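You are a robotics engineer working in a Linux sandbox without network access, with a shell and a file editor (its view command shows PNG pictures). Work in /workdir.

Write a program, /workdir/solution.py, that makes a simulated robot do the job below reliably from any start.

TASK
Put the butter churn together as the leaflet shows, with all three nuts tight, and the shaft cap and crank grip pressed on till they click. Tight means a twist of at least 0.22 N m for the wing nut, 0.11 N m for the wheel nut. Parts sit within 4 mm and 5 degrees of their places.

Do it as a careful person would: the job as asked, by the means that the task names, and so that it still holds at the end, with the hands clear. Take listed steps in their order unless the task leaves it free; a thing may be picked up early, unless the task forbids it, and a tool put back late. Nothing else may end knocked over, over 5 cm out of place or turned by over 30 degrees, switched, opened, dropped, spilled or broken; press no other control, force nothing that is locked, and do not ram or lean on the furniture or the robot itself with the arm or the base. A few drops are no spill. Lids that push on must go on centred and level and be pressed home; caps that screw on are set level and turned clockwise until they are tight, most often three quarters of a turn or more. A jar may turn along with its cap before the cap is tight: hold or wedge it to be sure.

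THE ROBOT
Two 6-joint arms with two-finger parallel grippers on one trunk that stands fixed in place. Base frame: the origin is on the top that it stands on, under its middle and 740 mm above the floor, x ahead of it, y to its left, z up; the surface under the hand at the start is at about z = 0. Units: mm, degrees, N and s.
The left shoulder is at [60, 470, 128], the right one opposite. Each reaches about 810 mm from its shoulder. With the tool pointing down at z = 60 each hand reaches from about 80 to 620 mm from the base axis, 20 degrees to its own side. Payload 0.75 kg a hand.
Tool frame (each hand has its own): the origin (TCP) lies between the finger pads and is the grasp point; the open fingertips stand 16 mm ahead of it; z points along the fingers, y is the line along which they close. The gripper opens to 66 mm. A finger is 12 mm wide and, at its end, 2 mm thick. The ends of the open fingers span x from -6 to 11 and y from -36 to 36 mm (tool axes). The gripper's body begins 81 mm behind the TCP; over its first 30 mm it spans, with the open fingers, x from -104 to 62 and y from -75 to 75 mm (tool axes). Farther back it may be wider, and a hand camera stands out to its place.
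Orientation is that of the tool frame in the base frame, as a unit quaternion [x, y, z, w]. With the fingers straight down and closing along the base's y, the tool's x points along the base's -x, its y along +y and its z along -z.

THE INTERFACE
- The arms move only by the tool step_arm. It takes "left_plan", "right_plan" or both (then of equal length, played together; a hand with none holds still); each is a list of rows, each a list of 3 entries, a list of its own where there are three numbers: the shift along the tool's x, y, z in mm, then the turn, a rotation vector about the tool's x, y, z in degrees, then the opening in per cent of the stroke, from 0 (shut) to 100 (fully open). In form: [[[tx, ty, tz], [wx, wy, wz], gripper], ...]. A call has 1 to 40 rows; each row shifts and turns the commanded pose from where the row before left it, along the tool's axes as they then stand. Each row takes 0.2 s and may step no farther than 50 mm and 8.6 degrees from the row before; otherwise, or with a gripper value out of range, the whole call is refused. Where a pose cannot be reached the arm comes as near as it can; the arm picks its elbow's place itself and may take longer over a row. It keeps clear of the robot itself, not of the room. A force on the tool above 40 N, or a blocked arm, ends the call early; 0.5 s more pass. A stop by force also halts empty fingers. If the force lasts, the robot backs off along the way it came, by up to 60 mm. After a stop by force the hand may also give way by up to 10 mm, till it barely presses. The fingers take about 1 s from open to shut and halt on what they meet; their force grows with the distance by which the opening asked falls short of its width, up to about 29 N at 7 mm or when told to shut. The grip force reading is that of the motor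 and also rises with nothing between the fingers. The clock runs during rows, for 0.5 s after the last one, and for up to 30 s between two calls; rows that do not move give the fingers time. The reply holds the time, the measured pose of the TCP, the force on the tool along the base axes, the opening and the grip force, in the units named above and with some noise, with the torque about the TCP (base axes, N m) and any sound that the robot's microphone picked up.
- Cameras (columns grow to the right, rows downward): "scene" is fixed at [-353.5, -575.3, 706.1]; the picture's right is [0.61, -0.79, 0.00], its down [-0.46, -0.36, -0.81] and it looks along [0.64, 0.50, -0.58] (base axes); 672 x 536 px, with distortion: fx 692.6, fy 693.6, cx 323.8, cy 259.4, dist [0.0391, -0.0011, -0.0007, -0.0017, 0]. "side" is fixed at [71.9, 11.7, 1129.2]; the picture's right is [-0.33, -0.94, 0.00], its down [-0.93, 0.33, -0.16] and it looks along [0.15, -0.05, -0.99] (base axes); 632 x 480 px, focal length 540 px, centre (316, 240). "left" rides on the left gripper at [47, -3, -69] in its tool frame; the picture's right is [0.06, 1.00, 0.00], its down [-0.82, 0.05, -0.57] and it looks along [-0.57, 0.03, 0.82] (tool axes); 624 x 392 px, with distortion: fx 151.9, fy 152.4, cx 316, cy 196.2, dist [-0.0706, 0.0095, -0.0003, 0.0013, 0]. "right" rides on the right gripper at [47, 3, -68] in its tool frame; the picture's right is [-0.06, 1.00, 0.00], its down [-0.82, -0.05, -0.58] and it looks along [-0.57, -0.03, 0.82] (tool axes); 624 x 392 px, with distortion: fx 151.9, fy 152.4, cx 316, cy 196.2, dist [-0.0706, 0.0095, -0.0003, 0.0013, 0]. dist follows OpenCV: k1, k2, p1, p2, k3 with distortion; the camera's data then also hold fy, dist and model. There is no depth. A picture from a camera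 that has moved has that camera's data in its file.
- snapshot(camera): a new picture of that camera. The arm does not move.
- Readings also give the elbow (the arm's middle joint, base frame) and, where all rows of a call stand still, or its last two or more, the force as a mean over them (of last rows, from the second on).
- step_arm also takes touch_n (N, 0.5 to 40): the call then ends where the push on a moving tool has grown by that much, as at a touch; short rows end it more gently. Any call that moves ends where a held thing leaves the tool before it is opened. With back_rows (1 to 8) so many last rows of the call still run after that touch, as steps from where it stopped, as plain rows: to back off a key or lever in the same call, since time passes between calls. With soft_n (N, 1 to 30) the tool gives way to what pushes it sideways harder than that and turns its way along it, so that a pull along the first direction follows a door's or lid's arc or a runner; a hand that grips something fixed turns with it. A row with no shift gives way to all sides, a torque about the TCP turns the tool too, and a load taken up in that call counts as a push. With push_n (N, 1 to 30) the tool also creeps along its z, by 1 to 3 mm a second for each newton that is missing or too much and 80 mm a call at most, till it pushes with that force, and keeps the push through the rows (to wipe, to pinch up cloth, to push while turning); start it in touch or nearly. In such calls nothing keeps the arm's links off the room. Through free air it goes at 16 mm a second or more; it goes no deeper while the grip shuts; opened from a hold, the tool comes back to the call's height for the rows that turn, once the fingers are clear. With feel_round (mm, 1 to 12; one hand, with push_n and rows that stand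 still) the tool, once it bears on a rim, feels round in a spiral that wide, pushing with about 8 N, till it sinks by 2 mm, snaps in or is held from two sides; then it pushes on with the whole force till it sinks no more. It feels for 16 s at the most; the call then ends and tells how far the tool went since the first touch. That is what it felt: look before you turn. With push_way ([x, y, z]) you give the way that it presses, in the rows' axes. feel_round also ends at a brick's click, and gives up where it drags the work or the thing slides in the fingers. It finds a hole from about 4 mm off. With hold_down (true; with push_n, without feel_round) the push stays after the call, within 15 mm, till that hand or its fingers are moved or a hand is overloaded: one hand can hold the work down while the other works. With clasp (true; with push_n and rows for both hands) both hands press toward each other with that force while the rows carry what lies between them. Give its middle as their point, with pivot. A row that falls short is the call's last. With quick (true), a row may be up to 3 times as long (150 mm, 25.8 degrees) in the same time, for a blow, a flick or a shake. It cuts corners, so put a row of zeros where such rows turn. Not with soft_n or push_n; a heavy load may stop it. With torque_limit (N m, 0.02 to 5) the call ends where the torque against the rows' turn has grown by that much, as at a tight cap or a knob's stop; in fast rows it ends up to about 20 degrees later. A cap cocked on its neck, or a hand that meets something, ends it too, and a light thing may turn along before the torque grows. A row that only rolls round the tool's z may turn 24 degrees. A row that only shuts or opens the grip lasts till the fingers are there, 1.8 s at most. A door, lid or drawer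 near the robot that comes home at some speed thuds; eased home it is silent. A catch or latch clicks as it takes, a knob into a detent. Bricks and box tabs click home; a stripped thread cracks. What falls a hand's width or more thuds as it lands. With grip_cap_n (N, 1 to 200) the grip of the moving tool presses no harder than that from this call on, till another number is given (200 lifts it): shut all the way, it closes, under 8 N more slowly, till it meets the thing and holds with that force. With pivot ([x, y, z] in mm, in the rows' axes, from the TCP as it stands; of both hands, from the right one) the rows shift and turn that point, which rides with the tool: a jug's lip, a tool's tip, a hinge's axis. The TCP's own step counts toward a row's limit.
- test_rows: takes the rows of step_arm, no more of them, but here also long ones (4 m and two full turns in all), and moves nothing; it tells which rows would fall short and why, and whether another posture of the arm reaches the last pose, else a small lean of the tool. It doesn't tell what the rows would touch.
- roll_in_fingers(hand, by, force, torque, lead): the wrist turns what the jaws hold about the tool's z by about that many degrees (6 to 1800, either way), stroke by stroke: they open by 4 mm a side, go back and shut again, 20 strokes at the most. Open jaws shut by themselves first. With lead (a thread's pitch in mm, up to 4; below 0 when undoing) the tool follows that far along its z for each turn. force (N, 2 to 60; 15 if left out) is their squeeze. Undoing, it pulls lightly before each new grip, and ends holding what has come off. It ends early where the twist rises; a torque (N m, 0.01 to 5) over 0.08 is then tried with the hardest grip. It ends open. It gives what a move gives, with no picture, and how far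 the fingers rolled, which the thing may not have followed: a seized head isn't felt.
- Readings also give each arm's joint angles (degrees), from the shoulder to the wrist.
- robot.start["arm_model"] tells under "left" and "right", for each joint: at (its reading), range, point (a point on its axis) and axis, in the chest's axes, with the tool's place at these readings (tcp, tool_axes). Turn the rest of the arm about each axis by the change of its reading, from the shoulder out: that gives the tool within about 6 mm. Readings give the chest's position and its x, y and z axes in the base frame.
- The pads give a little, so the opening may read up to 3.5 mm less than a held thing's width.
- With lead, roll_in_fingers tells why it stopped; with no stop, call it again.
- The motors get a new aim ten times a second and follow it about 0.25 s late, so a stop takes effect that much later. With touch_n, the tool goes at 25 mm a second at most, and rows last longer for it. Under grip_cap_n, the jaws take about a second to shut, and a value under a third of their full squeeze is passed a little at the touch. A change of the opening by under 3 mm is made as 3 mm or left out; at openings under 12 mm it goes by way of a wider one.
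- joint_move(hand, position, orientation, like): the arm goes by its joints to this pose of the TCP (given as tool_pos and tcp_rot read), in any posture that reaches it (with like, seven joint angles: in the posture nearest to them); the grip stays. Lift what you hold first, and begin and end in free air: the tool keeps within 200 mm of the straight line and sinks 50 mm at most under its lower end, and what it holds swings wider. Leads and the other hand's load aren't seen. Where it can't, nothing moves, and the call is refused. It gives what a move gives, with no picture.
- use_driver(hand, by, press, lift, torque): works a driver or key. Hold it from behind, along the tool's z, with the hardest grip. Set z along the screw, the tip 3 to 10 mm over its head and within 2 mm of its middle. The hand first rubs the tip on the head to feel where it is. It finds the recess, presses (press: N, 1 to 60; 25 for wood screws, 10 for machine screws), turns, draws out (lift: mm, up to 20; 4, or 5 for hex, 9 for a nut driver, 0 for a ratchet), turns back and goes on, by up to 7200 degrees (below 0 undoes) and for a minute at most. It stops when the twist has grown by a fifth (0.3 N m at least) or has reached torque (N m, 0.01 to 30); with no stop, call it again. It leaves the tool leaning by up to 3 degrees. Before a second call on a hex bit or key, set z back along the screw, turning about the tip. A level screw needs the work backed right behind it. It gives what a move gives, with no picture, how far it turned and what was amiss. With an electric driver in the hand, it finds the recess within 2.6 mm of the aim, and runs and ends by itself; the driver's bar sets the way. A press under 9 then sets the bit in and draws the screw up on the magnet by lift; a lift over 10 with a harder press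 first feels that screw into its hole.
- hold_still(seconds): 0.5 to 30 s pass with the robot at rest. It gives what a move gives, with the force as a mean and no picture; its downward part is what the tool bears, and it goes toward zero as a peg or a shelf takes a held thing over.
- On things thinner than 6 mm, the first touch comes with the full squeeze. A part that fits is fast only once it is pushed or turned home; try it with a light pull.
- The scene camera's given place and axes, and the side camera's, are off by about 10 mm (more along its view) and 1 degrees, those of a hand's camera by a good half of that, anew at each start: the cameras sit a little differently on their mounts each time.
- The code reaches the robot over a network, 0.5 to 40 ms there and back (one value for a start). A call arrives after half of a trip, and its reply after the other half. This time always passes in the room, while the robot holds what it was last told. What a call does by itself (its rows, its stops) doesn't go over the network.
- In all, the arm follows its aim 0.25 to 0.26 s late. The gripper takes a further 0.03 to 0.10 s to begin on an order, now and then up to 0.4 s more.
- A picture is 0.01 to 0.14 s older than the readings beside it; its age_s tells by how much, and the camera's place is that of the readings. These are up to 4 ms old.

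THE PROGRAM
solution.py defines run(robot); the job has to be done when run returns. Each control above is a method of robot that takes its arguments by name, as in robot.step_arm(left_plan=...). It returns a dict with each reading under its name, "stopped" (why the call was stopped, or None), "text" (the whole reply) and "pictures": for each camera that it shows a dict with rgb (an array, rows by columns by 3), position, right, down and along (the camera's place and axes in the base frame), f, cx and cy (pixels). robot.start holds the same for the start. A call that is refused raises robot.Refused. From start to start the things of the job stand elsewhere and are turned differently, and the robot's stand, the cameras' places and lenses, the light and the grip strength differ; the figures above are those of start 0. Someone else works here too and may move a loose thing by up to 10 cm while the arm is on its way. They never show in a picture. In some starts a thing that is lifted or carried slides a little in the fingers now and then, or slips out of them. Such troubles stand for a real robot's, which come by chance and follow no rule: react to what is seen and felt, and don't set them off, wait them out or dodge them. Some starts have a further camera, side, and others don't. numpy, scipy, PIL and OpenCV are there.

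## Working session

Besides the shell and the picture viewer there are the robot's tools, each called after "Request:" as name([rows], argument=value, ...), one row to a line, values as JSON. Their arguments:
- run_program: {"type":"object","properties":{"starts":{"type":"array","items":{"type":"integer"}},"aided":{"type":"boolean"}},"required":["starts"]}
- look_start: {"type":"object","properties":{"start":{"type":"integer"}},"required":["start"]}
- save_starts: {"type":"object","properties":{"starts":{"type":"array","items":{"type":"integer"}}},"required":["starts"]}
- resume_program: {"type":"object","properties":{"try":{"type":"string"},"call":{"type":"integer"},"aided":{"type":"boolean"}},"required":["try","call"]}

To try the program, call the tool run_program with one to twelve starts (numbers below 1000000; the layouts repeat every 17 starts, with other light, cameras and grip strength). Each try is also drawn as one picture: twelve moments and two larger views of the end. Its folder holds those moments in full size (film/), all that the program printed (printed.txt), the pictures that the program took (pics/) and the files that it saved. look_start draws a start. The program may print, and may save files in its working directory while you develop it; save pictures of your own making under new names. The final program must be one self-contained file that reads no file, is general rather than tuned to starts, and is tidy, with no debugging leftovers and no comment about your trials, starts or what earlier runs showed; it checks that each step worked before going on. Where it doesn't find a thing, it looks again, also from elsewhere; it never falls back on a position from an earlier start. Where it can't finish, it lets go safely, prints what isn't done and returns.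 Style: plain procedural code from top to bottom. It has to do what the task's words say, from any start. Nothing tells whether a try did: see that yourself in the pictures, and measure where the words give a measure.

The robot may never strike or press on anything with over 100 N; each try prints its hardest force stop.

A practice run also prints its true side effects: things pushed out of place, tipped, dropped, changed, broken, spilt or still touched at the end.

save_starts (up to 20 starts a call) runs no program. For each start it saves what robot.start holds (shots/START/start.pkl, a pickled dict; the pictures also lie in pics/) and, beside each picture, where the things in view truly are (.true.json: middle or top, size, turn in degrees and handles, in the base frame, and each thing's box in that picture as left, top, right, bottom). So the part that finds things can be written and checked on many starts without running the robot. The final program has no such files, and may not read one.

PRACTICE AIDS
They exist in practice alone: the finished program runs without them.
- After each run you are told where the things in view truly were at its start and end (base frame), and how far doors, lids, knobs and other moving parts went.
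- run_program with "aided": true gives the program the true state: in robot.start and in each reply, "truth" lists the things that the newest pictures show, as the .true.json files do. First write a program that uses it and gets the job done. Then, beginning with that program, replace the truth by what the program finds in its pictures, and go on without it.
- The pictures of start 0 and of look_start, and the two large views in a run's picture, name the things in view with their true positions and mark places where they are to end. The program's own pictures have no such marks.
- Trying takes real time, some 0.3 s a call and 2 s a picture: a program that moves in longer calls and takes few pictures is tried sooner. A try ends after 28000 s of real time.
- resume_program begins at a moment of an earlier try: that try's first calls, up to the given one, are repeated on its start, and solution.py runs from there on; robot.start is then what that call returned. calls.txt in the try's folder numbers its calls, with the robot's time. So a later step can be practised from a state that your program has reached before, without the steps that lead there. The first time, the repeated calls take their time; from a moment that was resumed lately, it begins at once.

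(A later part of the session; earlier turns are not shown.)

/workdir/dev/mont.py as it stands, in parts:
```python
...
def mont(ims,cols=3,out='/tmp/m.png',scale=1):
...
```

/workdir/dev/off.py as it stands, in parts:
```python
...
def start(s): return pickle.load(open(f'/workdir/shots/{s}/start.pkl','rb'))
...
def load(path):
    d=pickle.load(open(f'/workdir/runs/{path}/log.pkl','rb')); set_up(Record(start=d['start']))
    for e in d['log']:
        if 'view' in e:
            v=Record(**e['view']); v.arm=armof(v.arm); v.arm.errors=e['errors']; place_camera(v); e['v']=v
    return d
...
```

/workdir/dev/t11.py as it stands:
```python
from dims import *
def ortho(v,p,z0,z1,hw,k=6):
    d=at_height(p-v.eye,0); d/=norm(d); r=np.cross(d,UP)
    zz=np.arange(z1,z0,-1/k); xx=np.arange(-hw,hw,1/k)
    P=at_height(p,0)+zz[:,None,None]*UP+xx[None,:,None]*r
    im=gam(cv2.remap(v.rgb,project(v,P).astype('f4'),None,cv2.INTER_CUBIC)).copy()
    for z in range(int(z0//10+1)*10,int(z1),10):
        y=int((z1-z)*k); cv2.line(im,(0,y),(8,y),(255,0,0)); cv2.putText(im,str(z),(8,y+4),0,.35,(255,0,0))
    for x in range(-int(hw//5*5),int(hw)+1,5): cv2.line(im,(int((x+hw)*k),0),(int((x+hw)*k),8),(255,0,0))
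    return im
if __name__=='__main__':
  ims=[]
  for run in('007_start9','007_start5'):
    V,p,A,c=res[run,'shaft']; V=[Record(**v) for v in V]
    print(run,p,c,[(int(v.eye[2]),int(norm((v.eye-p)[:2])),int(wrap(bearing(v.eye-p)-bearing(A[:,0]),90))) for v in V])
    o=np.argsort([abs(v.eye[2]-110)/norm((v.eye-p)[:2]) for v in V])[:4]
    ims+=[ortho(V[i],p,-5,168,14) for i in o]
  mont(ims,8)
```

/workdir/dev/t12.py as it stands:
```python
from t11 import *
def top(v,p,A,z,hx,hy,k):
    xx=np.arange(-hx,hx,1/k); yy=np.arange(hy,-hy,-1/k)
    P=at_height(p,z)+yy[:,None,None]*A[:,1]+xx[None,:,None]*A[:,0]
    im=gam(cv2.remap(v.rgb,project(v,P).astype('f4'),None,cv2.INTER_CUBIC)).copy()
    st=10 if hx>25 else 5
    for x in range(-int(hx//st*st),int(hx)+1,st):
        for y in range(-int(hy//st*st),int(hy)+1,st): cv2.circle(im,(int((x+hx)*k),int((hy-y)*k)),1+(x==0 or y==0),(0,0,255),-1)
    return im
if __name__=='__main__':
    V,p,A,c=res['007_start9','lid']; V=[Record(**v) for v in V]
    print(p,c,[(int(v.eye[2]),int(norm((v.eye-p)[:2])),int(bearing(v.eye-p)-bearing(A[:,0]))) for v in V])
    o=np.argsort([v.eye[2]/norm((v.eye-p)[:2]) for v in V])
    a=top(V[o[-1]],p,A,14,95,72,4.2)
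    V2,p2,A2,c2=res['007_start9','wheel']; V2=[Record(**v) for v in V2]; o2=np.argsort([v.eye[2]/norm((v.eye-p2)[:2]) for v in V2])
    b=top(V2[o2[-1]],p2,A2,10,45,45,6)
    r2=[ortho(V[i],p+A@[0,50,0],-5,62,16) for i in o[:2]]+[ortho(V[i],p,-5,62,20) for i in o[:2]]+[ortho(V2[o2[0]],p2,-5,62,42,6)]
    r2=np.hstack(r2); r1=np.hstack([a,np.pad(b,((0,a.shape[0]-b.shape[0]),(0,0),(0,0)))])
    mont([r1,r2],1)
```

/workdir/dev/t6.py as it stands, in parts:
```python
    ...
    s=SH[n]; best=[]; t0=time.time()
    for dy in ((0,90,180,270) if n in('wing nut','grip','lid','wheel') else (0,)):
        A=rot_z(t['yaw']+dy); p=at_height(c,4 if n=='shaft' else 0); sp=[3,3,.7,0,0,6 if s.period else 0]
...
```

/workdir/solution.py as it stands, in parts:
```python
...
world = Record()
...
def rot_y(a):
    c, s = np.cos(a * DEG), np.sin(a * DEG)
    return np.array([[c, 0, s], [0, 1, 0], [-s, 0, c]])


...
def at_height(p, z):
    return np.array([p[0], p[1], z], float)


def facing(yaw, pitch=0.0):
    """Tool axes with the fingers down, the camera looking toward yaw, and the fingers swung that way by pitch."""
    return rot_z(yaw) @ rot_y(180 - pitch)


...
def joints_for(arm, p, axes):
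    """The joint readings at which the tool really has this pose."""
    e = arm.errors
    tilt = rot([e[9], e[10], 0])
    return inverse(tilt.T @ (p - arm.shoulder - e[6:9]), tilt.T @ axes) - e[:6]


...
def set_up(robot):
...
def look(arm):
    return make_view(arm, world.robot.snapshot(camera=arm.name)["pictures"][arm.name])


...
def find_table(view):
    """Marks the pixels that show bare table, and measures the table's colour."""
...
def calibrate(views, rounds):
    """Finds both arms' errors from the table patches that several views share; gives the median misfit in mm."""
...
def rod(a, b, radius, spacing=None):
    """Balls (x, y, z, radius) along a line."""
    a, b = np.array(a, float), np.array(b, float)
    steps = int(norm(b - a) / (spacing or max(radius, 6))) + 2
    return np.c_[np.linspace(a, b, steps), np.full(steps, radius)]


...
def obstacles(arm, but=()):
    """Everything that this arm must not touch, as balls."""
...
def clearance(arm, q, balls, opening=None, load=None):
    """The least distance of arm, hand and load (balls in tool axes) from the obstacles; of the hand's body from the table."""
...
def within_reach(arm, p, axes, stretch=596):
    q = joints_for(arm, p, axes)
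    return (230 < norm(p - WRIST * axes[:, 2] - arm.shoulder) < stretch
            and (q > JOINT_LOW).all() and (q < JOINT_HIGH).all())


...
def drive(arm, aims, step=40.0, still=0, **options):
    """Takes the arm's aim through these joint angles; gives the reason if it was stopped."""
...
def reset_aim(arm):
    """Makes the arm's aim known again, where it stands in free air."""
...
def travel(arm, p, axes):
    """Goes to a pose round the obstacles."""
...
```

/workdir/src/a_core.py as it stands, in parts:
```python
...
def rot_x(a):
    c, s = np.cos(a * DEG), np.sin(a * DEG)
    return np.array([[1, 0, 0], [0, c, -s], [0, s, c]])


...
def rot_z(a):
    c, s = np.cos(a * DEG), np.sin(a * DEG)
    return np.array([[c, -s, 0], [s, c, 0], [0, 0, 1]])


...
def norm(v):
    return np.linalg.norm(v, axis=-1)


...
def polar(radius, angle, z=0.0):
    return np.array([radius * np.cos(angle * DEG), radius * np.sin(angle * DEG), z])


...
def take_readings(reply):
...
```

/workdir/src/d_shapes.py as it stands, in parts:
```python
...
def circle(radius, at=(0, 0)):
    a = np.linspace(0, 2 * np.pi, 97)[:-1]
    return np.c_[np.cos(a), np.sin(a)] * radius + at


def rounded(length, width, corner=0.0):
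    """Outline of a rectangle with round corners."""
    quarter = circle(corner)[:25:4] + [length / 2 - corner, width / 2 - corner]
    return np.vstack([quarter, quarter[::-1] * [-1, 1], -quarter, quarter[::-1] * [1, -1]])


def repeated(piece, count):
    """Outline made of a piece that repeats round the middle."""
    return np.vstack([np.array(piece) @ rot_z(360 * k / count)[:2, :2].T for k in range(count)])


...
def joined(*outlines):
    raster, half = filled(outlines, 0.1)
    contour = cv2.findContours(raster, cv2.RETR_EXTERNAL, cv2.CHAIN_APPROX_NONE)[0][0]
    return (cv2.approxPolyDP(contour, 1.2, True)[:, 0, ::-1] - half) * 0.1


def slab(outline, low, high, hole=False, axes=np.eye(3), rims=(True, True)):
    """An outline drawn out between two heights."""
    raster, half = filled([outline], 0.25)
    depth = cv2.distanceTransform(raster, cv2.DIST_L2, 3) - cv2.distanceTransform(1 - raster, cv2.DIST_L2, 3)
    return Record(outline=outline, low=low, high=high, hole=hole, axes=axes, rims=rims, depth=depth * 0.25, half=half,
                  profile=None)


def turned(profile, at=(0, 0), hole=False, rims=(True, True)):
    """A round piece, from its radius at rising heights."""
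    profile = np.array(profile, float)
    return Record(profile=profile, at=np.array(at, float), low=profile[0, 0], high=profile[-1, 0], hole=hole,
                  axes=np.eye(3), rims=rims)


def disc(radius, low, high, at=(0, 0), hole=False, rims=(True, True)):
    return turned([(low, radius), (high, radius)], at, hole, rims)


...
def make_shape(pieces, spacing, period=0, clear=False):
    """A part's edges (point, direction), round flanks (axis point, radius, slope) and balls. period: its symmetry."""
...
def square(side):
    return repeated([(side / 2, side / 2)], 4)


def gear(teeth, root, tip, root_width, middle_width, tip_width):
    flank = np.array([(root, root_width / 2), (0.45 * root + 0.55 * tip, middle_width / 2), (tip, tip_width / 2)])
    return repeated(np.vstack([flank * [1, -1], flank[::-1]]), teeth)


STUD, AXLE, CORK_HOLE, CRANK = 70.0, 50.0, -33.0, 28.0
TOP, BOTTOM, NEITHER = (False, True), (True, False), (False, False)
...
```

View /tmp/m.png

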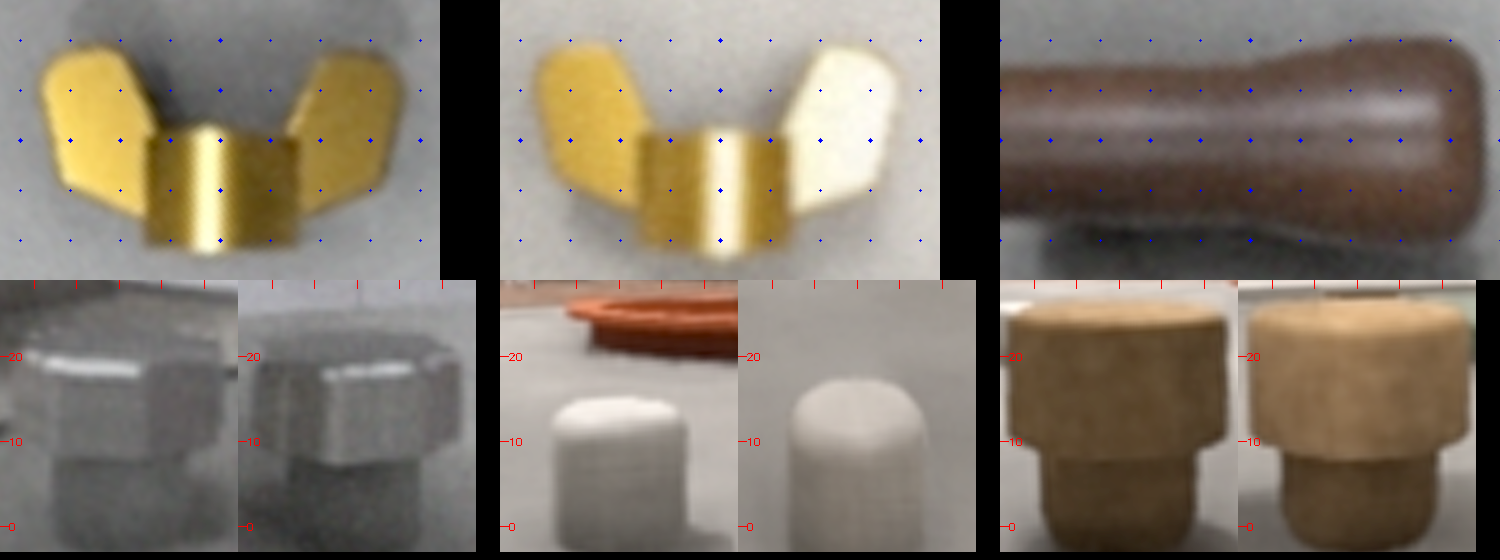

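```bash
cd /workdir && python3 - <<'E'
s=open('src/d_shapes.py').read()
i=s.index('STUD, AXLE')
s=s[:i]+'''STUD, AXLE, CORK_HOLE, CRANK = 72.0, 50.0, -33.0, 29.0
TOP, BOTTOM, NEITHER = (False, True), (True, False), (False, False)


def make_shapes():
    ends = ((STUD, 0), (-STUD, 0))
    wing = np.array([(7.5, 3), (15.7, 6.2), (18, 15.5), (17.2, 18.2), (14, 19.8), (10.5, 19.4), (6.5, 11)])
    return {
        "base": make_shape([slab(rounded(190, 130, 14), 0, 10), disc(59, 10, 15.5, rims=TOP), disc(55, 10, 15.5, hole=True, rims=TOP)]
                           + [piece for at in ends for piece in (
                               disc(7, 10, 13, at, rims=TOP), disc(3.7, 13, 148, at, rims=TOP))], 5, 180),
        "jar": make_shape([disc(52, 0, 112), disc(49, 4, 112, hole=True, rims=TOP), disc(11, 4, 31.5, rims=TOP),
                           disc(6.6, 30, 31.5, hole=True, rims=TOP)], 5, clear=True),
        "holder": make_shape([disc(22, 0, 26)], 3),
        "shaft": make_shape([disc(3.5, 0, 25, rims=BOTTOM), disc(9, 25, 29), slab(square(8), 29, 94, rims=NEITHER),
                             disc(3.5, 96, 136, rims=NEITHER), slab(square(5), 136, 151, rims=NEITHER),
                             disc(2, 152, 158, rims=TOP)], 2, 90),
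        "paddle": make_shape([slab(repeated([(10.8, -3), (40.8, -3), (40.8, 3), (10.8, 3), (10.8, 10.8)], 4), 0, 30),
                              slab(square(8.7), 0, 30, hole=True, rims=TOP)], 3, 90),
        "seal": make_shape([disc(48, 0, 11, rims=BOTTOM), disc(55, 11, 14), disc(43.4, 0, 14, hole=True)], 4),
        "lid": make_shape([slab(joined(circle(58.3), rounded(172, 30, 8), circle(15, (0, AXLE))), 0, 14), disc(12, 14, 26),
                           disc(3.7, 14, 47, (0, AXLE)), disc(2.7, 47, 55, (0, AXLE), rims=TOP), disc(3.9, 0, 26, hole=True, rims=TOP),
                           disc(9.6, 0, 14, (0, CORK_HOLE), True, TOP)] + [disc(4.6, 0, 14, at, True, TOP) for at in ends], 4, 360),
        "wing nut": make_shape([disc(7.8, 0, 11.3), slab(wing, -2, 2, axes=rot_x(90)), slab(wing * [-1, 1], -2, 2, axes=rot_x(90)),
                                disc(4.4, 0, 11.3, hole=True)], 1.2, 180),
        "cork": make_shape([turned([(0, 8.2), (2, 9.2), (11, 9.2)], rims=BOTTOM), disc(12.9, 11, 25.3)], 1.5),
        "pinion": make_shape([slab(gear(10, 9, 13.8, 3.8, 3, 1.5) @ rot_z(9)[:2, :2].T, 0, 9.7), disc(8, 9.7, 16, rims=TOP),
                              slab(square(5.5), 0, 16, hole=True, rims=TOP)], 1.2, 180),
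        "cap": make_shape([turned([(0, 8), (12.5, 8), (14.2, 7.2)])], 1.2),
        "spacer": make_shape([disc(9.4, 0, 12), disc(4.4, 0, 12, hole=True)], 1.2),
        "wheel": make_shape([slab(gear(32, 35.5, 40.3, 5, 3.4, 1.4) @ rot_z(5.625)[:2, :2].T, 0, 10, rims=TOP), disc(11, 10, 19),
                             disc(7, 10, 12, (CRANK, 0), rims=TOP), disc(2.8, 12, 27, (CRANK, 0), rims=TOP),
                             disc(3.9, 0, 19, hole=True, rims=TOP)], 2, 360),
        "wheel nut": make_shape([disc(7.8, 0, 11, rims=BOTTOM), slab(repeated([polar(12.2, 0)[:2], polar(11, 22.5)[:2]], 8), 11, 21.5)], 1.2, 45),
        "grip": make_shape([turned([(0, 7.5), (24, 7.5), (29, 8.5), (36, 10.2), (42, 10.3), (45.5, 9.5), (47.5, 7.5), (48, 5)], rims=BOTTOM),
                            disc(3.5, 0, 15, hole=True, rims=BOTTOM)], 1.5),
    }


'''
open('src/d_shapes.py','w').write(s)
E
cd dev && sed -i 's/A=rot_z(t\[.yaw.\]+dy); p=at_height(c,4 if n==.shaft. else 0)/A=rot_z(t["yaw"]+dy); p=at_height(c,4 if n=="shaft" else 0)+({"5":[4.5-c[1]*0.008,0,0]}.get(run[-1],[0,0,0]))/' t6.py && sed -i "s/for dy in ((0,90,180,270) if n in('wing nut','grip','lid','wheel') else (0,))/for dy in ((0,90,180,270) if n in('wing nut','grip','lid','wheel') else range(0,180,15) if n=='pinion' else (0,))/" t6.py && python3 t6.py
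```

```text
0.03546786308288574 {'base': (419, 191), 'jar': (232, 396), 'holder': (92, 40), 'shaft': (249, 38), 'paddle': (242, 141), 'seal': (386, 93), 'lid': (343, 87), 'wing nut': (280, 16), 'cork': (142, 21), 'pinion': (288, 27), 'cap': (80, 8), 'spacer': (144, 9), 'wheel': (339, 78), 'wheel nut': (165, 13), 'grip': (50, 7)}
5 base p [ 5.83  0.45 -0.68] dyaw 0 0.6 z [0. 0. 1.] sc [0.56] 1.3
5 jar p [ 5.26 -0.92  0.12] dyaw 0 0.0 z [0. 0. 1.] sc [0.45] 0.6
5 shaft p [4.61 0.19 5.19] dyaw 0 -2.1 z [ 0. -0.  1.] sc [0.54] 0.9
5 paddle p [ 3.42 -0.18  0.16] dyaw 0 -0.5 z [0. 0. 1.] sc [0.7] 0.6
5 seal p [ 4.43 -0.41  0.22] dyaw 0 0.0 z [0. 0. 1.] sc [0.91] 0.7
5 lid p [ 2.9  -0.32  0.28] dyaw 0 -0.2 z [0. 0. 1.] sc [0.63, 0.31, 0.49, 0.31] 2.4
5 pinion p [ 7.76  0.4  -0.2 ] dyaw 0 8.8 z [0. 0. 1.] sc [0.41, 0.41, 0.38, 0.38, 0.38, 0.41, 0.41, 0.39, 0.39, 0.39, 0.39, 0.39] 3.9
5 spacer p [ 7.07  0.43 -0.36] dyaw 0 0.0 z [0. 0. 1.] sc [0.71] 0.3
5 wheel p [ 7.26 -0.03 -0.21] dyaw 0 0.4 z [0. 0. 1.] sc [0.42, 0.35, 0.35, 0.35] 2.7
5 cork p [ 5.69  1.47 -0.29] dyaw 0 0.0 z [0. 0. 1.] sc [0.57] 0.4
5 wing nut p [16.86 -0.15  8.02] dyaw 0 -0.7 z [-0.99  0.1  -0.02] sc [0.52, 0.06, 0.21, 0.1] 1.6
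5 wing nut p [10.63 -8.5   7.86] dyaw 0 -0.0 z [-0.41  0.91 -0.02] sc [0.48, 0.1, 0.2, 0.1] 1.6
5 cap p [ 5.88  0.07 -0.04] dyaw 0 0.0 z [0. 0. 1.] sc [0.46] 0.4
5 wheel nut p [ 6.92  1.39 -0.18] dyaw 0 -0.6 z [0. 0. 1.] sc [0.32] 0.4
5 grip p [ 12.41 -22.49   8.27] dyaw 180 -179.6 z [-0.25  0.97  0.07] sc [0.29, -0.08, 0.55, 0.02] 0.9
9 base p [ 0.54  0.02 -0.53] dyaw 0 0.1 z [0. 0. 1.] sc [0.69] 1.3
9 jar p [ 1.5   0.43 -0.67] dyaw 0 0.0 z [0. 0. 1.] sc [0.43] 0.7
9 shaft p [ 0.93 -0.29  4.81] dyaw 0 -1.4 z [-0.  0.  1.] sc [0.56] 0.8
9 paddle p [ 0.77 -0.24 -0.06] dyaw 0 -0.7 z [0. 0. 1.] sc [0.69] 0.5
9 seal p [ 1.32 -0.53 -0.34] dyaw 0 0.0 z [0. 0. 1.] sc [0.91] 0.7
9 lid p [-4.21  0.14  0.32] dyaw 0 0.0 z [0. 0. 1.] sc [0.68, 0.34, 0.54, 0.32] 2.4
9 pinion p [-1.42 -0.78 -0.11] dyaw 75 79.8 z [0. 0. 1.] sc [0.44, 0.44, 0.42, 0.42, 0.41, 0.44, 0.44, 0.43, 0.43, 0.21, 0.43, 0.43] 3.9
9 spacer p [-1.03 -0.21  0.08] dyaw 0 0.0 z [0. 0. 1.] sc [0.73] 0.4
9 wheel p [-1.48 -1.1  -0.25] dyaw 0 0.0 z [0. 0. 1.] sc [0.43, 0.37, 0.37, 0.37] 2.5
9 cork p [ 0.81  0.07 -0.13] dyaw 0 0.0 z [0. 0. 1.] sc [0.77] 0.4
9 wing nut p [-8.91 -5.26  8.17] dyaw 0 -1.0 z [ 0.86  0.51 -0.01] sc [0.51, 0.1, 0.21, 0.1] 1.4
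9 wing nut p [-2.39  9.02  7.8 ] dyaw 0 -0.3 z [ 0.13 -0.99 -0.01] sc [0.53, 0.14, 0.19, 0.14] 1.4
9 cap p [ 1.73  0.22 -0.62] dyaw 0 0.0 z [0. 0. 1.] sc [0.64] 0.3
9 wheel nut p [-0.51 -0.38 -0.12] dyaw 0 -2.0 z [0. 0. 1.] sc [0.39] 0.4
9 grip p [-24.11   2.42   8.  ] dyaw 180 179.8 z [ 1.   -0.06  0.07] sc [0.35, -0.04, 0.56, -0.01] 0.9
```

```bash
cd /workdir/dev && cat > t15.py <<'E'
from t12 import *
ims=[]
for run in ('007_start9','007_start5'):
    V,p,A,c=res[run,'pinion']; V=[Record(**v) for v in V]
    t=[t for t in load(run)['start']['truth'] if t['name']=='small pinion'][0]; print(t)
    for v in sorted(V,key=lambda v:-(v.eye-p)[2]/norm(v.eye-p))[:3]:
        ims.append(top(v,p,rot_z(t['yaw']),16,16,16,11))
mont(ims,3)
E
python3 t15.py
```

```text
{'name': 'small pinion', 'centre': [418.0, -346.0, 8.0], 'size': [27.0, 28.0, 16.0], 'yaw': 45.0, 'tilt': 0, 'foot_top_z': [0.0, 16.0]}
{'name': 'small pinion', 'centre': [312.0, -444.0, 8.0], 'size': [27.0, 28.0, 16.0], 'yaw': 159.0, 'tilt': 0, 'foot_top_z': [0.0, 16.0]}
```

View /tmp/m.png

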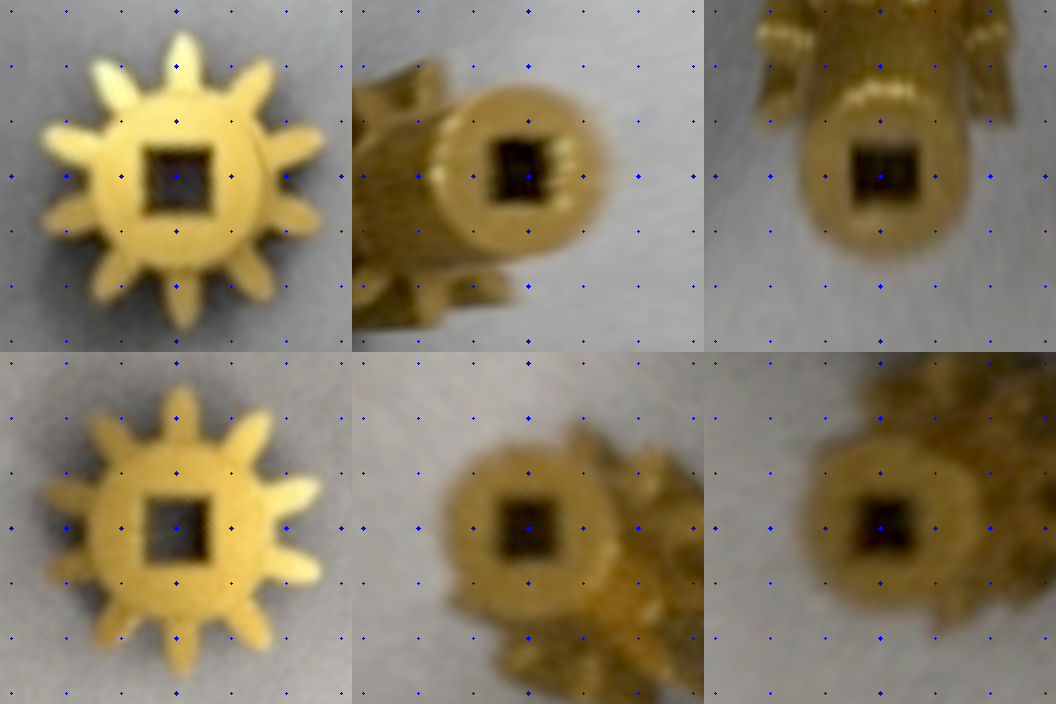

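```bash
cd /workdir && sed -i 's/@ rot_z(9)\[:2, :2\].T/@ rot_z(18)[:2, :2].T/; s/slab(square(5.5), 0, 16/slab(square(5.9), 0, 16/' src/d_shapes.py && cat build.sh && cat > dev/log.py <<'E'
import pickle,time as _time,zlib,base64,traceback
LOG=[]; CALLS=[0]; T0=_time.time()
np.set_printoptions(precision=2,suppress=True,linewidth=200)
class Spy:
    def __init__(s,r): s.r=r; s.start=r.start; s.Refused=r.Refused
    def __getattr__(s,n):
        f=getattr(s.r,n)
        def g(**k):
            CALLS[0]+=1; return f(**k)
        return g
def keep(tag,**k):
    k['tag']=tag; k['call']=CALLS[0]; k['reply']={a:b for a,b in world.reply.items() if a!='pictures'}; LOG.append(k)
def packview(v):
    d={a:(b.name if a=='arm' else b) for a,b in vars(v).items() if a in('arm','q','matrix','dist','opening')}
    d['rgb']=v.rgb; return d
def keepview(tag,v,**k): keep(tag,view=packview(v),errors=v.arm.errors.copy(),**k)
def dump(): pickle.dump(dict(log=LOG,arms=[{k:v for k,v in vars(a).items() if k!='held'} for a in world.arms]),open('log.pkl','wb'))
def checkpoint(tag):
    shapes=[(p,p.shape) for p in world.parts]
    for p in world.parts: p.shape=None
    d={k:v for k,v in vars(world).items() if k not in('robot','shapes','views')}; d['reply']={a:b for a,b in world.reply.items() if a!='pictures'}
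    pickle.dump((CALLS[0],d),open('cp_%s.pkl'%tag,'wb'))
    for p,s in shapes: p.shape=s
    print('[cp %s call %d clock %.0f real %.0f]'%(tag,CALLS[0],world.reply['clock'],_time.time()-T0))
def restore(robot):
    CALLS[0],d=pickle.loads(zlib.decompress(base64.b64decode(STATE))); vars(world).update(d); world.robot=Spy(robot)
    world.shapes=make_shapes(); world.views=[]
    for p in world.parts: p.shape=world.shapes[p.name]
NAMES={'churn base':'base','churn jar':'jar','churn shaft':'shaft','churn paddle':'paddle','seal ring':'seal','churn lid':'lid','small pinion':'pinion','spacer bush':'spacer','crank wheel':'wheel','cork stopper':'cork','wing nut':'wing nut','shaft cap':'cap','wheel nut':'wheel nut','crank grip':'grip'}
def truth(name=None):
    out=[]
    for c in ('scene','side'):
        try: out+=[t for t in world.robot.snapshot(camera=c).get('truth') or [] if t not in out]
        except Exception: pass
    return [(NAMES.get(t['name']),t['centre'],t['yaw'],t['tilt'],t['foot_top_z']) for t in out if name is None or NAMES.get(t['name'])==name]
def truth_parts():
    world.shapes=make_shapes(); world.parts=[]
    for t in world.robot.start['truth']:
        if t['name'] not in NAMES: continue
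        n=NAMES[t['name']]; c=np.array(t['centre'],float); A=rot_z(t['yaw']); p=at_height(c,4 if n=='shaft' else 0)
        if n=='wing nut': A=A@rot_x(90); p=c-A@[0,0,10]
        if n=='grip': A=A@rot_z(180)@rot_y(86); p=c-A@[0,0,24]
        if n=='lid': p=p-A@[0,3.5,0]
        world.parts.append(Record(name=n,found=True,p=p,axes=A,shape=world.shapes[n]))
        if n=='shaft': world.parts.append(Record(name='holder',found=True,p=at_height(p,0),axes=np.eye(3),shape=world.shapes['holder']))
    x0=[p for p in world.parts if p.name=='shaft'][0].p[0]+110
    world.leaflet_balls=np.vstack([rod((x0+0.5*z+10,-220,z),(x0+0.5*z+10,280,z),20) for z in range(0,301,25)])
def P(name,k=0): return [p for p in world.parts if p.name==name][k]
def dev_calibrate():
    L,R=world.arms; rng=np.random.default_rng(0); V=[]
    park=lambda a:travel(a,at_height(a.shoulder+polar(250,0),260),facing(0))
    for a in world.arms: reset_aim(a)
    park(R)
    for a in world.arms:
        s=1 if a is L else -1
        for k in range(16):
            for _ in range(200):
                az=-s*rng.uniform(-5,75); p=at_height(a.shoulder+polar(rng.uniform(260,520),az),rng.uniform(130,260))
                ax=rot_z(az)@rot_x(rng.uniform(-20,20)*(k%3==0))@rot_z(-az)@facing(az*.5+rng.uniform(-90,90),rng.uniform(-15,15)*(k%2))
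                if within_reach(a,p,ax) and clearance(a,joints_for(a,p,ax),obstacles(a))>35: break
            travel(a,p,ax); v=look(a); find_table(v); V.append(v); keepview('cal',v,aim=a.aim)
        park(a)
    print(calibrate(V,((16,1),(10,2),(4,4))),L.errors,R.errors)
E
cat > build.sh <<'E'
#!/bin/bash
# ./build.sh            -> final;  ./build.sh dev/main.py [run tag] -> dev build (optionally with an embedded checkpoint)
cd /workdir
if [ -z "$1" ]; then cat src/*.py > solution.py; else
cat src/[a-y]_*.py dev/log.py $1 > solution.py
if [ -n "$2" ]; then python3 - "$2" "$3" >> solution.py <<'P'
import sys,zlib,base64,pickle,glob
f=glob.glob('/workdir/runs/%s*/cp_%s.pkl'%(sys.argv[1],sys.argv[2]))[0]; b=open(f,'rb').read()
print('\nSTATE=%r'%base64.b64encode(zlib.compress(b)))
print('resume',f.split('/')[-2],'call',pickle.loads(b)[0],file=sys.stderr)
P
else echo "STATE=None" >> solution.py; fi; fi
python3 -c "import ast;ast.parse(open('/workdir/solution.py').read())"
E
cat > dev/m1.py <<'E'
def run(robot):
    set_up(Spy(robot)); truth_parts(); dev_calibrate(); checkpoint('cal')
    L,R=world.arms
    travel(L,np.array([220,20,200.]),facing(-70))
    for j in (0,1,2,4):
        a0=L.aim.copy(); q0=L.q.copy(); out=[]
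        for d in list(np.arange(1,25)*.05)+list(np.arange(23,-25,-2)*.05):
            a=a0.copy(); a[j]+=d; drive(L,[a],still=0); out.append(L.q[j]-q0[j]); keep('step',j=j,aim=a,q=L.q.copy())
        print(j,np.array(out))
    dump()
E
./build.sh dev/m1.py
```

```text
#!/bin/bash
# build.sh [dev main files...]  -> solution.py
cd /workdir
if [ $# -eq 0 ]; then cat src/*.py > solution.py; else cat src/[a-y]_*.py dev/log.py "$@" > solution.py; fi
python3 -c "import ast;ast.parse(open('solution.py').read())"
```

Request:
run_program(starts=[9], aided=true)

```text
start 9: the program ran to its end; ended at 289 s after 263 calls; force stops 0; side effects: none; picture: runs/008_start9/film.png
truly, at the start (base frame, mm): churn base middle [330.0, 13.0, 74.0], turned -93.0 degrees; churn jar middle [329.0, 239.0, 56.0], turned -6.0 degrees; churn shaft middle [450.0, 180.0, 83.0], turned -90.0 degrees; churn paddle middle [545.0, 288.0, 15.0], turned -66.0 degrees; churn paddle middle [499.0, 448.0, 15.0], turned 19.0 degrees; seal ring middle [338.0, 422.0, 7.0], turned 133.0 degrees; churn lid middle [302.0, -211.0, 28.0], turned -90.0 degrees; small pinion middle [418.0, -346.0, 8.0], turned 45.0 degrees; spacer bush middle [430.0, -228.0, 6.0], turned 157.0 degrees; crank wheel middle [609.0, -457.0, 14.0], turned 40.0 degrees; cork stopper middle [221.0, 174.0, 13.0], turned 16.0 degrees; wing nut middle [448.0, -28.0, 8.0], turned 122.0 degrees; wing nut middle [511.0, -425.0, 8.0], turned 8.0 degrees; shaft cap middle [200.0, 292.0, 8.0], turned -69.0 degrees; wheel nut middle [593.0, -309.0, 11.0], turned -77.0 degrees; crank grip middle [130.0, -68.0, 10.0], turned 177.0 degrees
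truly, at the end (base frame, mm): churn base middle [330.0, 13.0, 74.0], turned -93.0 degrees; churn jar middle [329.0, 239.0, 56.0], turned -6.0 degrees; churn shaft middle [450.0, 180.0, 83.0], turned -90.0 degrees; churn paddle middle [545.0, 288.0, 15.0], turned -66.0 degrees; churn paddle middle [499.0, 448.0, 15.0], turned 19.0 degrees; seal ring middle [338.0, 422.0, 7.0], turned 133.0 degrees; churn lid middle [302.0, -211.0, 28.0], turned -90.0 degrees; small pinion middle [418.0, -346.0, 8.0], turned 45.0 degrees; spacer bush middle [430.0, -228.0, 6.0], turned 157.0 degrees; crank wheel middle [609.0, -457.0, 14.0], turned 40.0 degrees; cork stopper middle [221.0, 174.0, 13.0], turned 16.0 degrees; wing nut middle [448.0, -28.0, 8.0], turned 122.0 degrees; wing nut middle [511.0, -425.0, 8.0], turned 8.0 degrees; shaft cap middle [200.0, 292.0, 8.0], turned -69.0 degrees; wheel nut middle [593.0, -309.0, 11.0], turned -77.0 degrees; crank grip middle [130.0, -68.0, 10.0], turned 177.0 degrees
0.9143366690018109 [-1.61 -0.36 -0.14  4.42 -0.48 -4.66 -0.03 -2.18 -0.46  0.36  0.43 -0.29 -0.02 -0.05  6.49 -3.74  2.19] [ 0.57 -0.    0.18 -2.55  0.22  1.    0.03  2.18  0.44 -0.1   0.04  0.94 -0.74  0.    6.61  4.74 -5.85]
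[cp cal call 70 clock 132 real 79]
0 [ 0.01  0.   -0.    0.01  0.01 -0.    0.    0.01 -0.01 -0.01 -0.   -0.    0.01  0.02  0.13  0.11  0.46  0.46  0.47  0.47  0.49  0.5   0.51  0.55  0.57  0.57  0.58  0.58  0.57  0.57  0.53  0.57  0.56
  0.46  0.43  0.18 -0.01 -0.11 -0.18 -0.22 -0.28 -0.36 -0.51 -0.71 -0.73 -0.74 -0.73 -0.86]
1 [-0.07 -0.07 -0.05 -0.02  0.   -0.02 -0.03 -0.04 -0.06  0.07  0.04  0.06  0.08  0.07  0.06  0.38  0.5   0.36  0.64  0.77  0.77  0.74  0.81  0.8   0.83  0.83  0.85  0.85  0.8   0.77  0.82  0.85  0.79
  0.79  0.87  0.84  0.72  0.72  0.7   0.74  0.66  0.69  0.62  0.46  0.4   0.45  0.19 -0.08]
2 [ 0.03  0.01  0.28  0.3   0.24  0.5   0.56  0.6   0.51  0.52  0.53  0.56  0.75  0.77  1.39  1.4   1.39  1.49  1.47  1.48  1.52  1.68  1.68  1.71  1.71  1.72  1.73  1.82  1.65  1.54  1.46  1.55  1.11
  1.16  1.06  0.91  0.8   0.83  0.8   0.79  0.61  0.56  0.33  0.16  0.36  0.12  0.08 -0.06]
4 [ 0.02  0.13  0.17  0.08  0.08  0.09  0.15  0.18  0.11  0.09  0.09  0.11  0.09  0.13  0.13  0.13  0.15  0.13  0.66  0.72  0.78  0.8   0.82  0.84  0.86  0.73  0.76  0.73  0.77  0.16  0.32  0.43  0.48
 -0.48 -0.47 -0.46 -0.36 -0.34 -0.32 -0.98 -0.98 -0.99 -0.97 -0.94 -0.92 -1.02 -1.15 -1.13]
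```

```bash
cd /workdir/dev && cat > t16.py <<'E'
import pickle,numpy as np
np.set_printoptions(precision=2,suppress=True,linewidth=200)
d=pickle.load(open('/workdir/runs/008_start9/log.pkl','rb'))
S=[e for e in d['log'] if e['tag']=='step']
print(S[0]['reply']['text'][:1500])
for j in(2,4):
  T=[e for e in S if e['j']==j]; a0=T[0]['aim']; q0=T[0]['q']
  for e in T[:36]: print(round(e['aim'][j]-a0[j],2),e['q']-q0,np.array(e['reply']['left_tool_pos'])-T[0]['reply']['left_tool_pos'],e['reply']['left_contact_force'],round(e['reply']['clock'],1))
E
python3 t16.py
```

```text
clock: 150.8
left_tool_pos: [215.5, 22.4, 201.7]
left_tcp_rot: [0.599, 0.8, -0.03, -0.024]
left_contact_force: [-4.3, 9.8, -3.0]
left_moment: [0.03, 0.0, 0.06]
left_opening: 65.9
left_grip_force: 0.1
left_joint angles: [69.0, 24.0, 0.0, 61.7, 4.4, 94.9, -4.4]
left_elbow: [123.0, 305.1, 378.0]
right_tool_pos: [309.4, -470.3, 258.0]
right_tcp_rot: [0.001, 1.0, -0.001, 0.0]
right_contact_force: [2.8, -0.6, 1.2]
right_moment: [0.04, 0.09, 0.07]
right_opening: 65.9
right_grip_force: 0.0
right_joint angles: [0.0, -20.5, 0.0, 105.1, -0.1, 95.4, 0.0]
right_elbow: [11.0, -469.8, 430.0]
left joints allow a turn about the tool's z of: [170.0, -180.0]
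chest position: [-0.1, -0.0, 128.0]
chest axes: [[1.0, 0.0, 0.0], [0.0, 1.0, 0.0], [0.0, 0.0, 1.0]]
0.0 [0. 0. 0. 0. 0. 0.] [0. 0. 0.] [3.6, -8.8, 0.8] 220.4
0.05 [ 0.    0.   -0.02 -0.    0.02 -0.  ] [0.  0.  0.1] [3.0, -8.2, 1.2] 221.1
0.1 [ 0.07 -0.08  0.26 -0.16 -0.13  0.07] [-0.1  0.4 -0.6] [4.7, -10.3, 2.6] 221.8
0.15 [ 0.06 -0.09  0.27 -0.16 -0.14  0.06] [-0.2  0.4 -0.6] [4.6, -10.3, 2.8] 222.6
0.2 [ 0.04 -0.05  0.21 -0.16 -0.12  0.04] [-0.3  0.2 -0.6] [3.0, -9.4, 3.2] 223.3
0.25 [ 0.01 -0.14  0.47 -0.06 -0.24  0.03] [-0.4  0.7 -1.3] [3.5, -11.7, 3.1] 224.0
0.3 [ 0.03 -0.17  0.53 -0.09 -0.01  0.03] [-0.7  1.7 -1.3] [0.9, -1.9, -1.6] 224.8
0.35 [ 0.02 -0.22  0.57 -0.09  0.    0.03] [-0.8  1.9 -1.1] [1.1, -4.6, -0.5] 225.6
0.4 [ 0.02 -0.18  0.48 -0.09  0.05  0.02] [-0.8  1.7 -1. ] [2.5, -6.9, 1.7] 226.3
0.45 [ 0.   -0.18  0.49 -0.09  0.04  0.01] [-0.9  1.7 -1. ] [2.6, -6.5, 0.7] 227.0
0.5 [ 0.01 -0.2   0.5  -0.09  0.06  0.17] [-0.9  1.8 -0.9] [2.6, -7.6, 1.7] 227.7
0.55 [-0.06 -0.23  0.53  0.07  0.01  0.12] [-0.9  1.8 -0.9] [3.0, -7.6, 2.0] 228.4
0.6 [-0.04 -0.23  0.73  0.07 -0.18  0.16] [-0.7  1.8 -1.9] [2.3, -8.8, 2.7] 229.1
0.65 [-0.05 -0.24  0.74  0.07 -0.18  0.14] [-0.8  1.8 -1.9] [3.2, -8.8, 3.5] 229.8
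0.7 [-0.03 -0.3   1.36 -0.05 -0.55  0.03] [-1.3  2.4 -4.6] [4.1, -9.6, 1.7] 230.6
0.75 [-0.02 -0.32  1.38 -0.05 -0.55  0.03] [-1.3  2.5 -4.5] [4.0, -9.6, 2.6] 231.3
0.8 [-0.03 -0.32  1.36 -0.05 -0.52  0.18] [-1.4  2.5 -4.4] [4.6, -9.1, 2.5] 232.0
0.85 [-0.03 -0.41  1.46  0.01 -0.22  0.18] [-1.6  4.  -4.2] [0.1, -0.7, -1.2] 232.7
0.9 [-0.03 -0.41  1.44  0.01 -0.2   0.18] [-1.6  4.  -4.1] [2.0, -5.5, 0.6] 233.5
0.95 [-0.06 -0.42  1.45  0.07 -0.3   0.15] [-1.6  3.7 -4.1] [3.5, -9.7, 2.8] 234.3
1.0 [-0.06 -0.44  1.49  0.07 -0.31  0.16] [-1.6  3.8 -4.1] [3.5, -9.1, 2.2] 235.0
1.05 [-0.09 -0.45  1.65  0.08 -0.47  0.14] [-1.8  3.7 -4.9] [2.9, -10.0, 2.5] 235.7
1.1 [-0.09 -0.45  1.65  0.08 -0.47  0.14] [-1.8  3.7 -4.9] [3.1, -9.0, 2.0] 236.4
1.15 [-0.09 -0.48  1.68  0.08 -0.47  0.13] [-1.9  3.8 -4.8] [2.9, -9.4, 2.3] 237.1
1.1 [-0.09 -0.48  1.68  0.08 -0.47  0.13] [-1.9  3.8 -4.8] [3.0, -8.1, 2.1] 237.8
1.0 [-0.09 -0.5   1.69  0.08 -0.46  0.14] [-1.9  3.9 -4.7] [2.8, -7.8, 0.3] 238.6
0.9 [-0.1  -0.5   1.7   0.08 -0.47  0.13] [-2.   3.9 -4.7] [2.1, -5.6, 0.0] 239.3
0.8 [-0.06 -0.57  1.79  0.01 -0.39  0.16] [-2.1  4.5 -4.6] [-0.2, 0.1, -2.8] 240.0
0.7 [-0.05 -0.48  1.62 -0.02 -0.05  0.15] [-2.3  5.  -4.4] [-0.8, 1.8, -4.5] 240.7
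0.6 [-0.05 -0.56  1.51  0.01 -0.12  0.15] [-2.   4.6 -3.2] [0.1, -0.7, -1.3] 241.4
0.5 [-0.05 -0.54  1.43  0.01 -0.07  0.15] [-2.   4.5 -3. ] [0.8, -1.1, -1.2] 242.2
0.4 [-0.08 -0.58  1.52  0.04 -0.36  0.22] [-1.9  3.8 -3.1] [1.2, -1.2, -1.1] 242.9
0.3 [-0.05 -0.49  1.09  0.04 -0.02  0.22] [-1.6  3.6 -1.6] [-0.9, 3.3, -3.9] 243.6
0.2 [ 0.   -0.54  1.14 -0.09 -0.23  0.28] [-1.4  3.1 -1.4] [1.0, -1.5, -0.9] 244.3
0.1 [-0.05 -0.5   1.04 -0.09 -0.18  0.22] [-1.8  2.8 -1.2] [0.2, -1.8, -1.5] 245.0
0.0 [-0.07 -0.61  0.88 -0.06 -0.17  0.2 ] [-1.7  2.5  0.5] [-1.3, 3.2, -4.0] 245.8
0.0 [0. 0. 0. 0. 0. 0.] [0. 0. 0.] [0.1, 2.7, -2.9] 255.1
0.05 [ 0.    0.06 -0.18 -0.    0.11 -0.01] [ 0.1 -0.2  0.4] [-1.4, 3.5, -2.6] 255.8
0.1 [-0.    0.09 -0.24 -0.    0.15 -0.01] [ 0.1 -0.3  0.5] [-0.9, 2.9, -2.8] 256.6
0.15 [-0.03  0.04 -0.19  0.06  0.06  0.04] [ 0.1 -0.4  0.7] [1.3, -5.6, 1.0] 257.3
0.2 [-0.03  0.04 -0.19  0.06  0.06  0.04] [ 0.1 -0.4  0.7] [2.6, -5.6, 0.5] 258.0
0.25 [-0.03  0.02 -0.18  0.06  0.07  0.04] [ 0.1 -0.3  0.8] [1.6, -5.9, 0.9] 258.7
0.3 [-0.06  0.02 -0.19  0.16  0.14 -0.06] [ 0.1 -0.1  0.8] [0.4, -0.8, -0.9] 259.4
0.35 [-0.06  0.02 -0.22  0.16  0.16 -0.06] [ 0.1 -0.1  0.9] [3.3, -7.2, 1.2] 260.1
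0.4 [-0.08 -0.02 -0.11  0.16  0.09 -0.07] [-0.1  0.   0.7] [2.5, -7.1, 1.8] 260.9
0.45 [-0.09 -0.05 -0.06  0.16  0.07 -0.08] [-0.2  0.1  0.7] [2.5, -6.4, 2.2] 261.6
0.5 [-0.06 -0.06  0.05  0.1   0.07 -0.05] [-0.3  0.4  0.2] [2.9, -9.4, 3.0] 262.3
0.55 [-0.06 -0.06  0.03  0.1   0.09 -0.05] [-0.3  0.4  0.3] [4.2, -8.6, 2.6] 263.0
0.6 [-0.05 -0.08  0.06  0.1   0.08 -0.05] [-0.3  0.5  0.3] [1.5, -8.4, 3.1] 263.8
0.65 [-0.03 -0.08  0.03  0.1   0.11 -0.03] [-0.1  0.6  0.5] [2.5, -8.5, 2.8] 264.5
0.7 [-0.03 -0.08  0.03  0.1   0.11 -0.03] [-0.1  0.6  0.5] [2.2, -8.1, 2.7] 265.2
0.75 [-0.02 -0.1   0.06  0.09  0.11  0.14] [-0.1  0.7  0.5] [2.9, -7.5, 2.4] 265.9
0.8 [-0.02 -0.1   0.03  0.09  0.13  0.14] [-0.1  0.7  0.6] [2.9, -7.8, 1.3] 266.6
0.85 [-0.05 -0.22  0.49  0.16  0.11  0.13] [-0.6  2.1 -0.8] [2.3, -6.0, -0.6] 267.5
0.9 [-0.04 -0.18  0.33  0.17  0.64  0.12] [-0.9  3.4 -0.3] [-0.6, 2.8, -3.4] 268.2
0.95 [-0.04 -0.18  0.27  0.17  0.71  0.12] [-0.9  3.4  0. ] [-0.4, 3.5, -3.3] 268.9
1.0 [-0.03 -0.14  0.17  0.16  0.76  0.12] [-0.8  3.3  0.2] [-0.6, 2.6, -2.6] 269.6
1.05 [-0.08 -0.15  0.16  0.16  0.78  0.07] [-1.2  3.2  0.3] [1.6, -3.5, -0.6] 270.3
1.1 [-0.08 -0.15  0.14  0.16  0.8   0.07] [-1.2  3.2  0.4] [1.6, -2.8, -0.4] 271.1
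1.15 [-0.08 -0.14  0.12  0.16  0.82  0.07] [-1.2  3.2  0.5] [1.2, -3.3, 0.8] 271.8
1.1 [-0.08 -0.14  0.1   0.16  0.84  0.06] [-1.2  3.2  0.6] [0.3, -3.0, 0.0] 272.5
1.0 [-0.1  -0.22  0.2   0.23  0.72  0.05] [-1.2  3.2  0.7] [2.3, -2.7, -0.3] 273.2
0.9 [-0.1  -0.22  0.18  0.23  0.74  0.05] [-1.2  3.2  0.8] [0.4, -1.2, -0.8] 273.9
0.8 [-0.09 -0.26  0.24  0.23  0.72  0.07] [-1.1  3.4  0.8] [1.6, -0.4, -1.8] 274.6
0.7 [-0.09 -0.23  0.18  0.23  0.75  0.06] [-1.1  3.3  0.9] [0.7, -1.5, -1.4] 275.4
0.6 [-0.1  -0.29  0.18  0.25  0.14  0.08] [-0.4  1.4  1.4] [2.4, -7.9, 2.0] 276.2
0.5 [-0.09 -0.25  0.13  0.29  0.3   0.08] [-0.4  1.8  1.3] [0.8, -2.0, -1.6] 276.9
0.4 [-0.07 -0.27  0.15  0.22  0.41  0.16] [-0.6  2.2  1.4] [-0.1, 2.1, -3.1] 277.6
0.3 [-0.08 -0.25  0.07  0.22  0.46  0.15] [-0.6  2.1  1.6] [-0.5, 2.4, -2.1] 278.3
0.2 [-0.09 -0.38  0.5   0.25 -0.5   0.11] [0.  0.3 0.5] [3.6, -9.4, 3.3] 279.1
0.1 [-0.1  -0.36  0.46  0.25 -0.49  0.11] [0.  0.2 0.5] [1.4, -4.3, 0.4] 279.8
0.0 [-0.09 -0.38  0.47  0.25 -0.48  0.11] [0.  0.3 0.6] [1.6, -4.3, 0.7] 280.5
```

```bash
cd /workdir && cat > dev/m2.py <<'E'
def run(robot):
    restore(robot); L,R=world.arms; rb=world.robot
    travel(L,np.array([220,20,200.]),facing(-70))
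    ax=L.axes.copy(); p0=L.p.copy()
    def rec(): return np.r_[(L.p-p0)@ax, L.force@ax]
    def rows(r,**k): take_readings(rb.step_arm(left_plan=[[list(map(float,x)),[0,0,0],100] for x in r],**k))
    for name,r,k in (('zero',[(0,0,0)],{}),('tiny',[(0,0,.01)],{}),('tiny10',[(0,0,.001)]*10,{})):
        o=[]
        for i in range(10): rows(r,**k); o.append(rec())
        print(name); print(np.array(o).T)
    for name,r,k in (('down1',[(0,0,10)],{}),('down10',[(0,0,1)]*10,{}),('down10s',[(0,0,1)]*10+[(0,0,0)]*5,{}),('touch',[(0,0,2)]*5,dict(touch_n=15))):
        o=[]
        for i in range(10):
            rows([(0,0,-10)]); a=rec(); rows(r,**k); o.append(np.r_[a[:3],rec()])
        print(name,world.reply['stopped']); print(np.array(o).T)
    o=[]
    for i in range(10): rows([(0,0,1)]); o.append(rec())
    print('steps'); print(np.array(o).T)
E
./build.sh dev/m2.py 008 cal
```

```text
resume 008_start9 call 70
```

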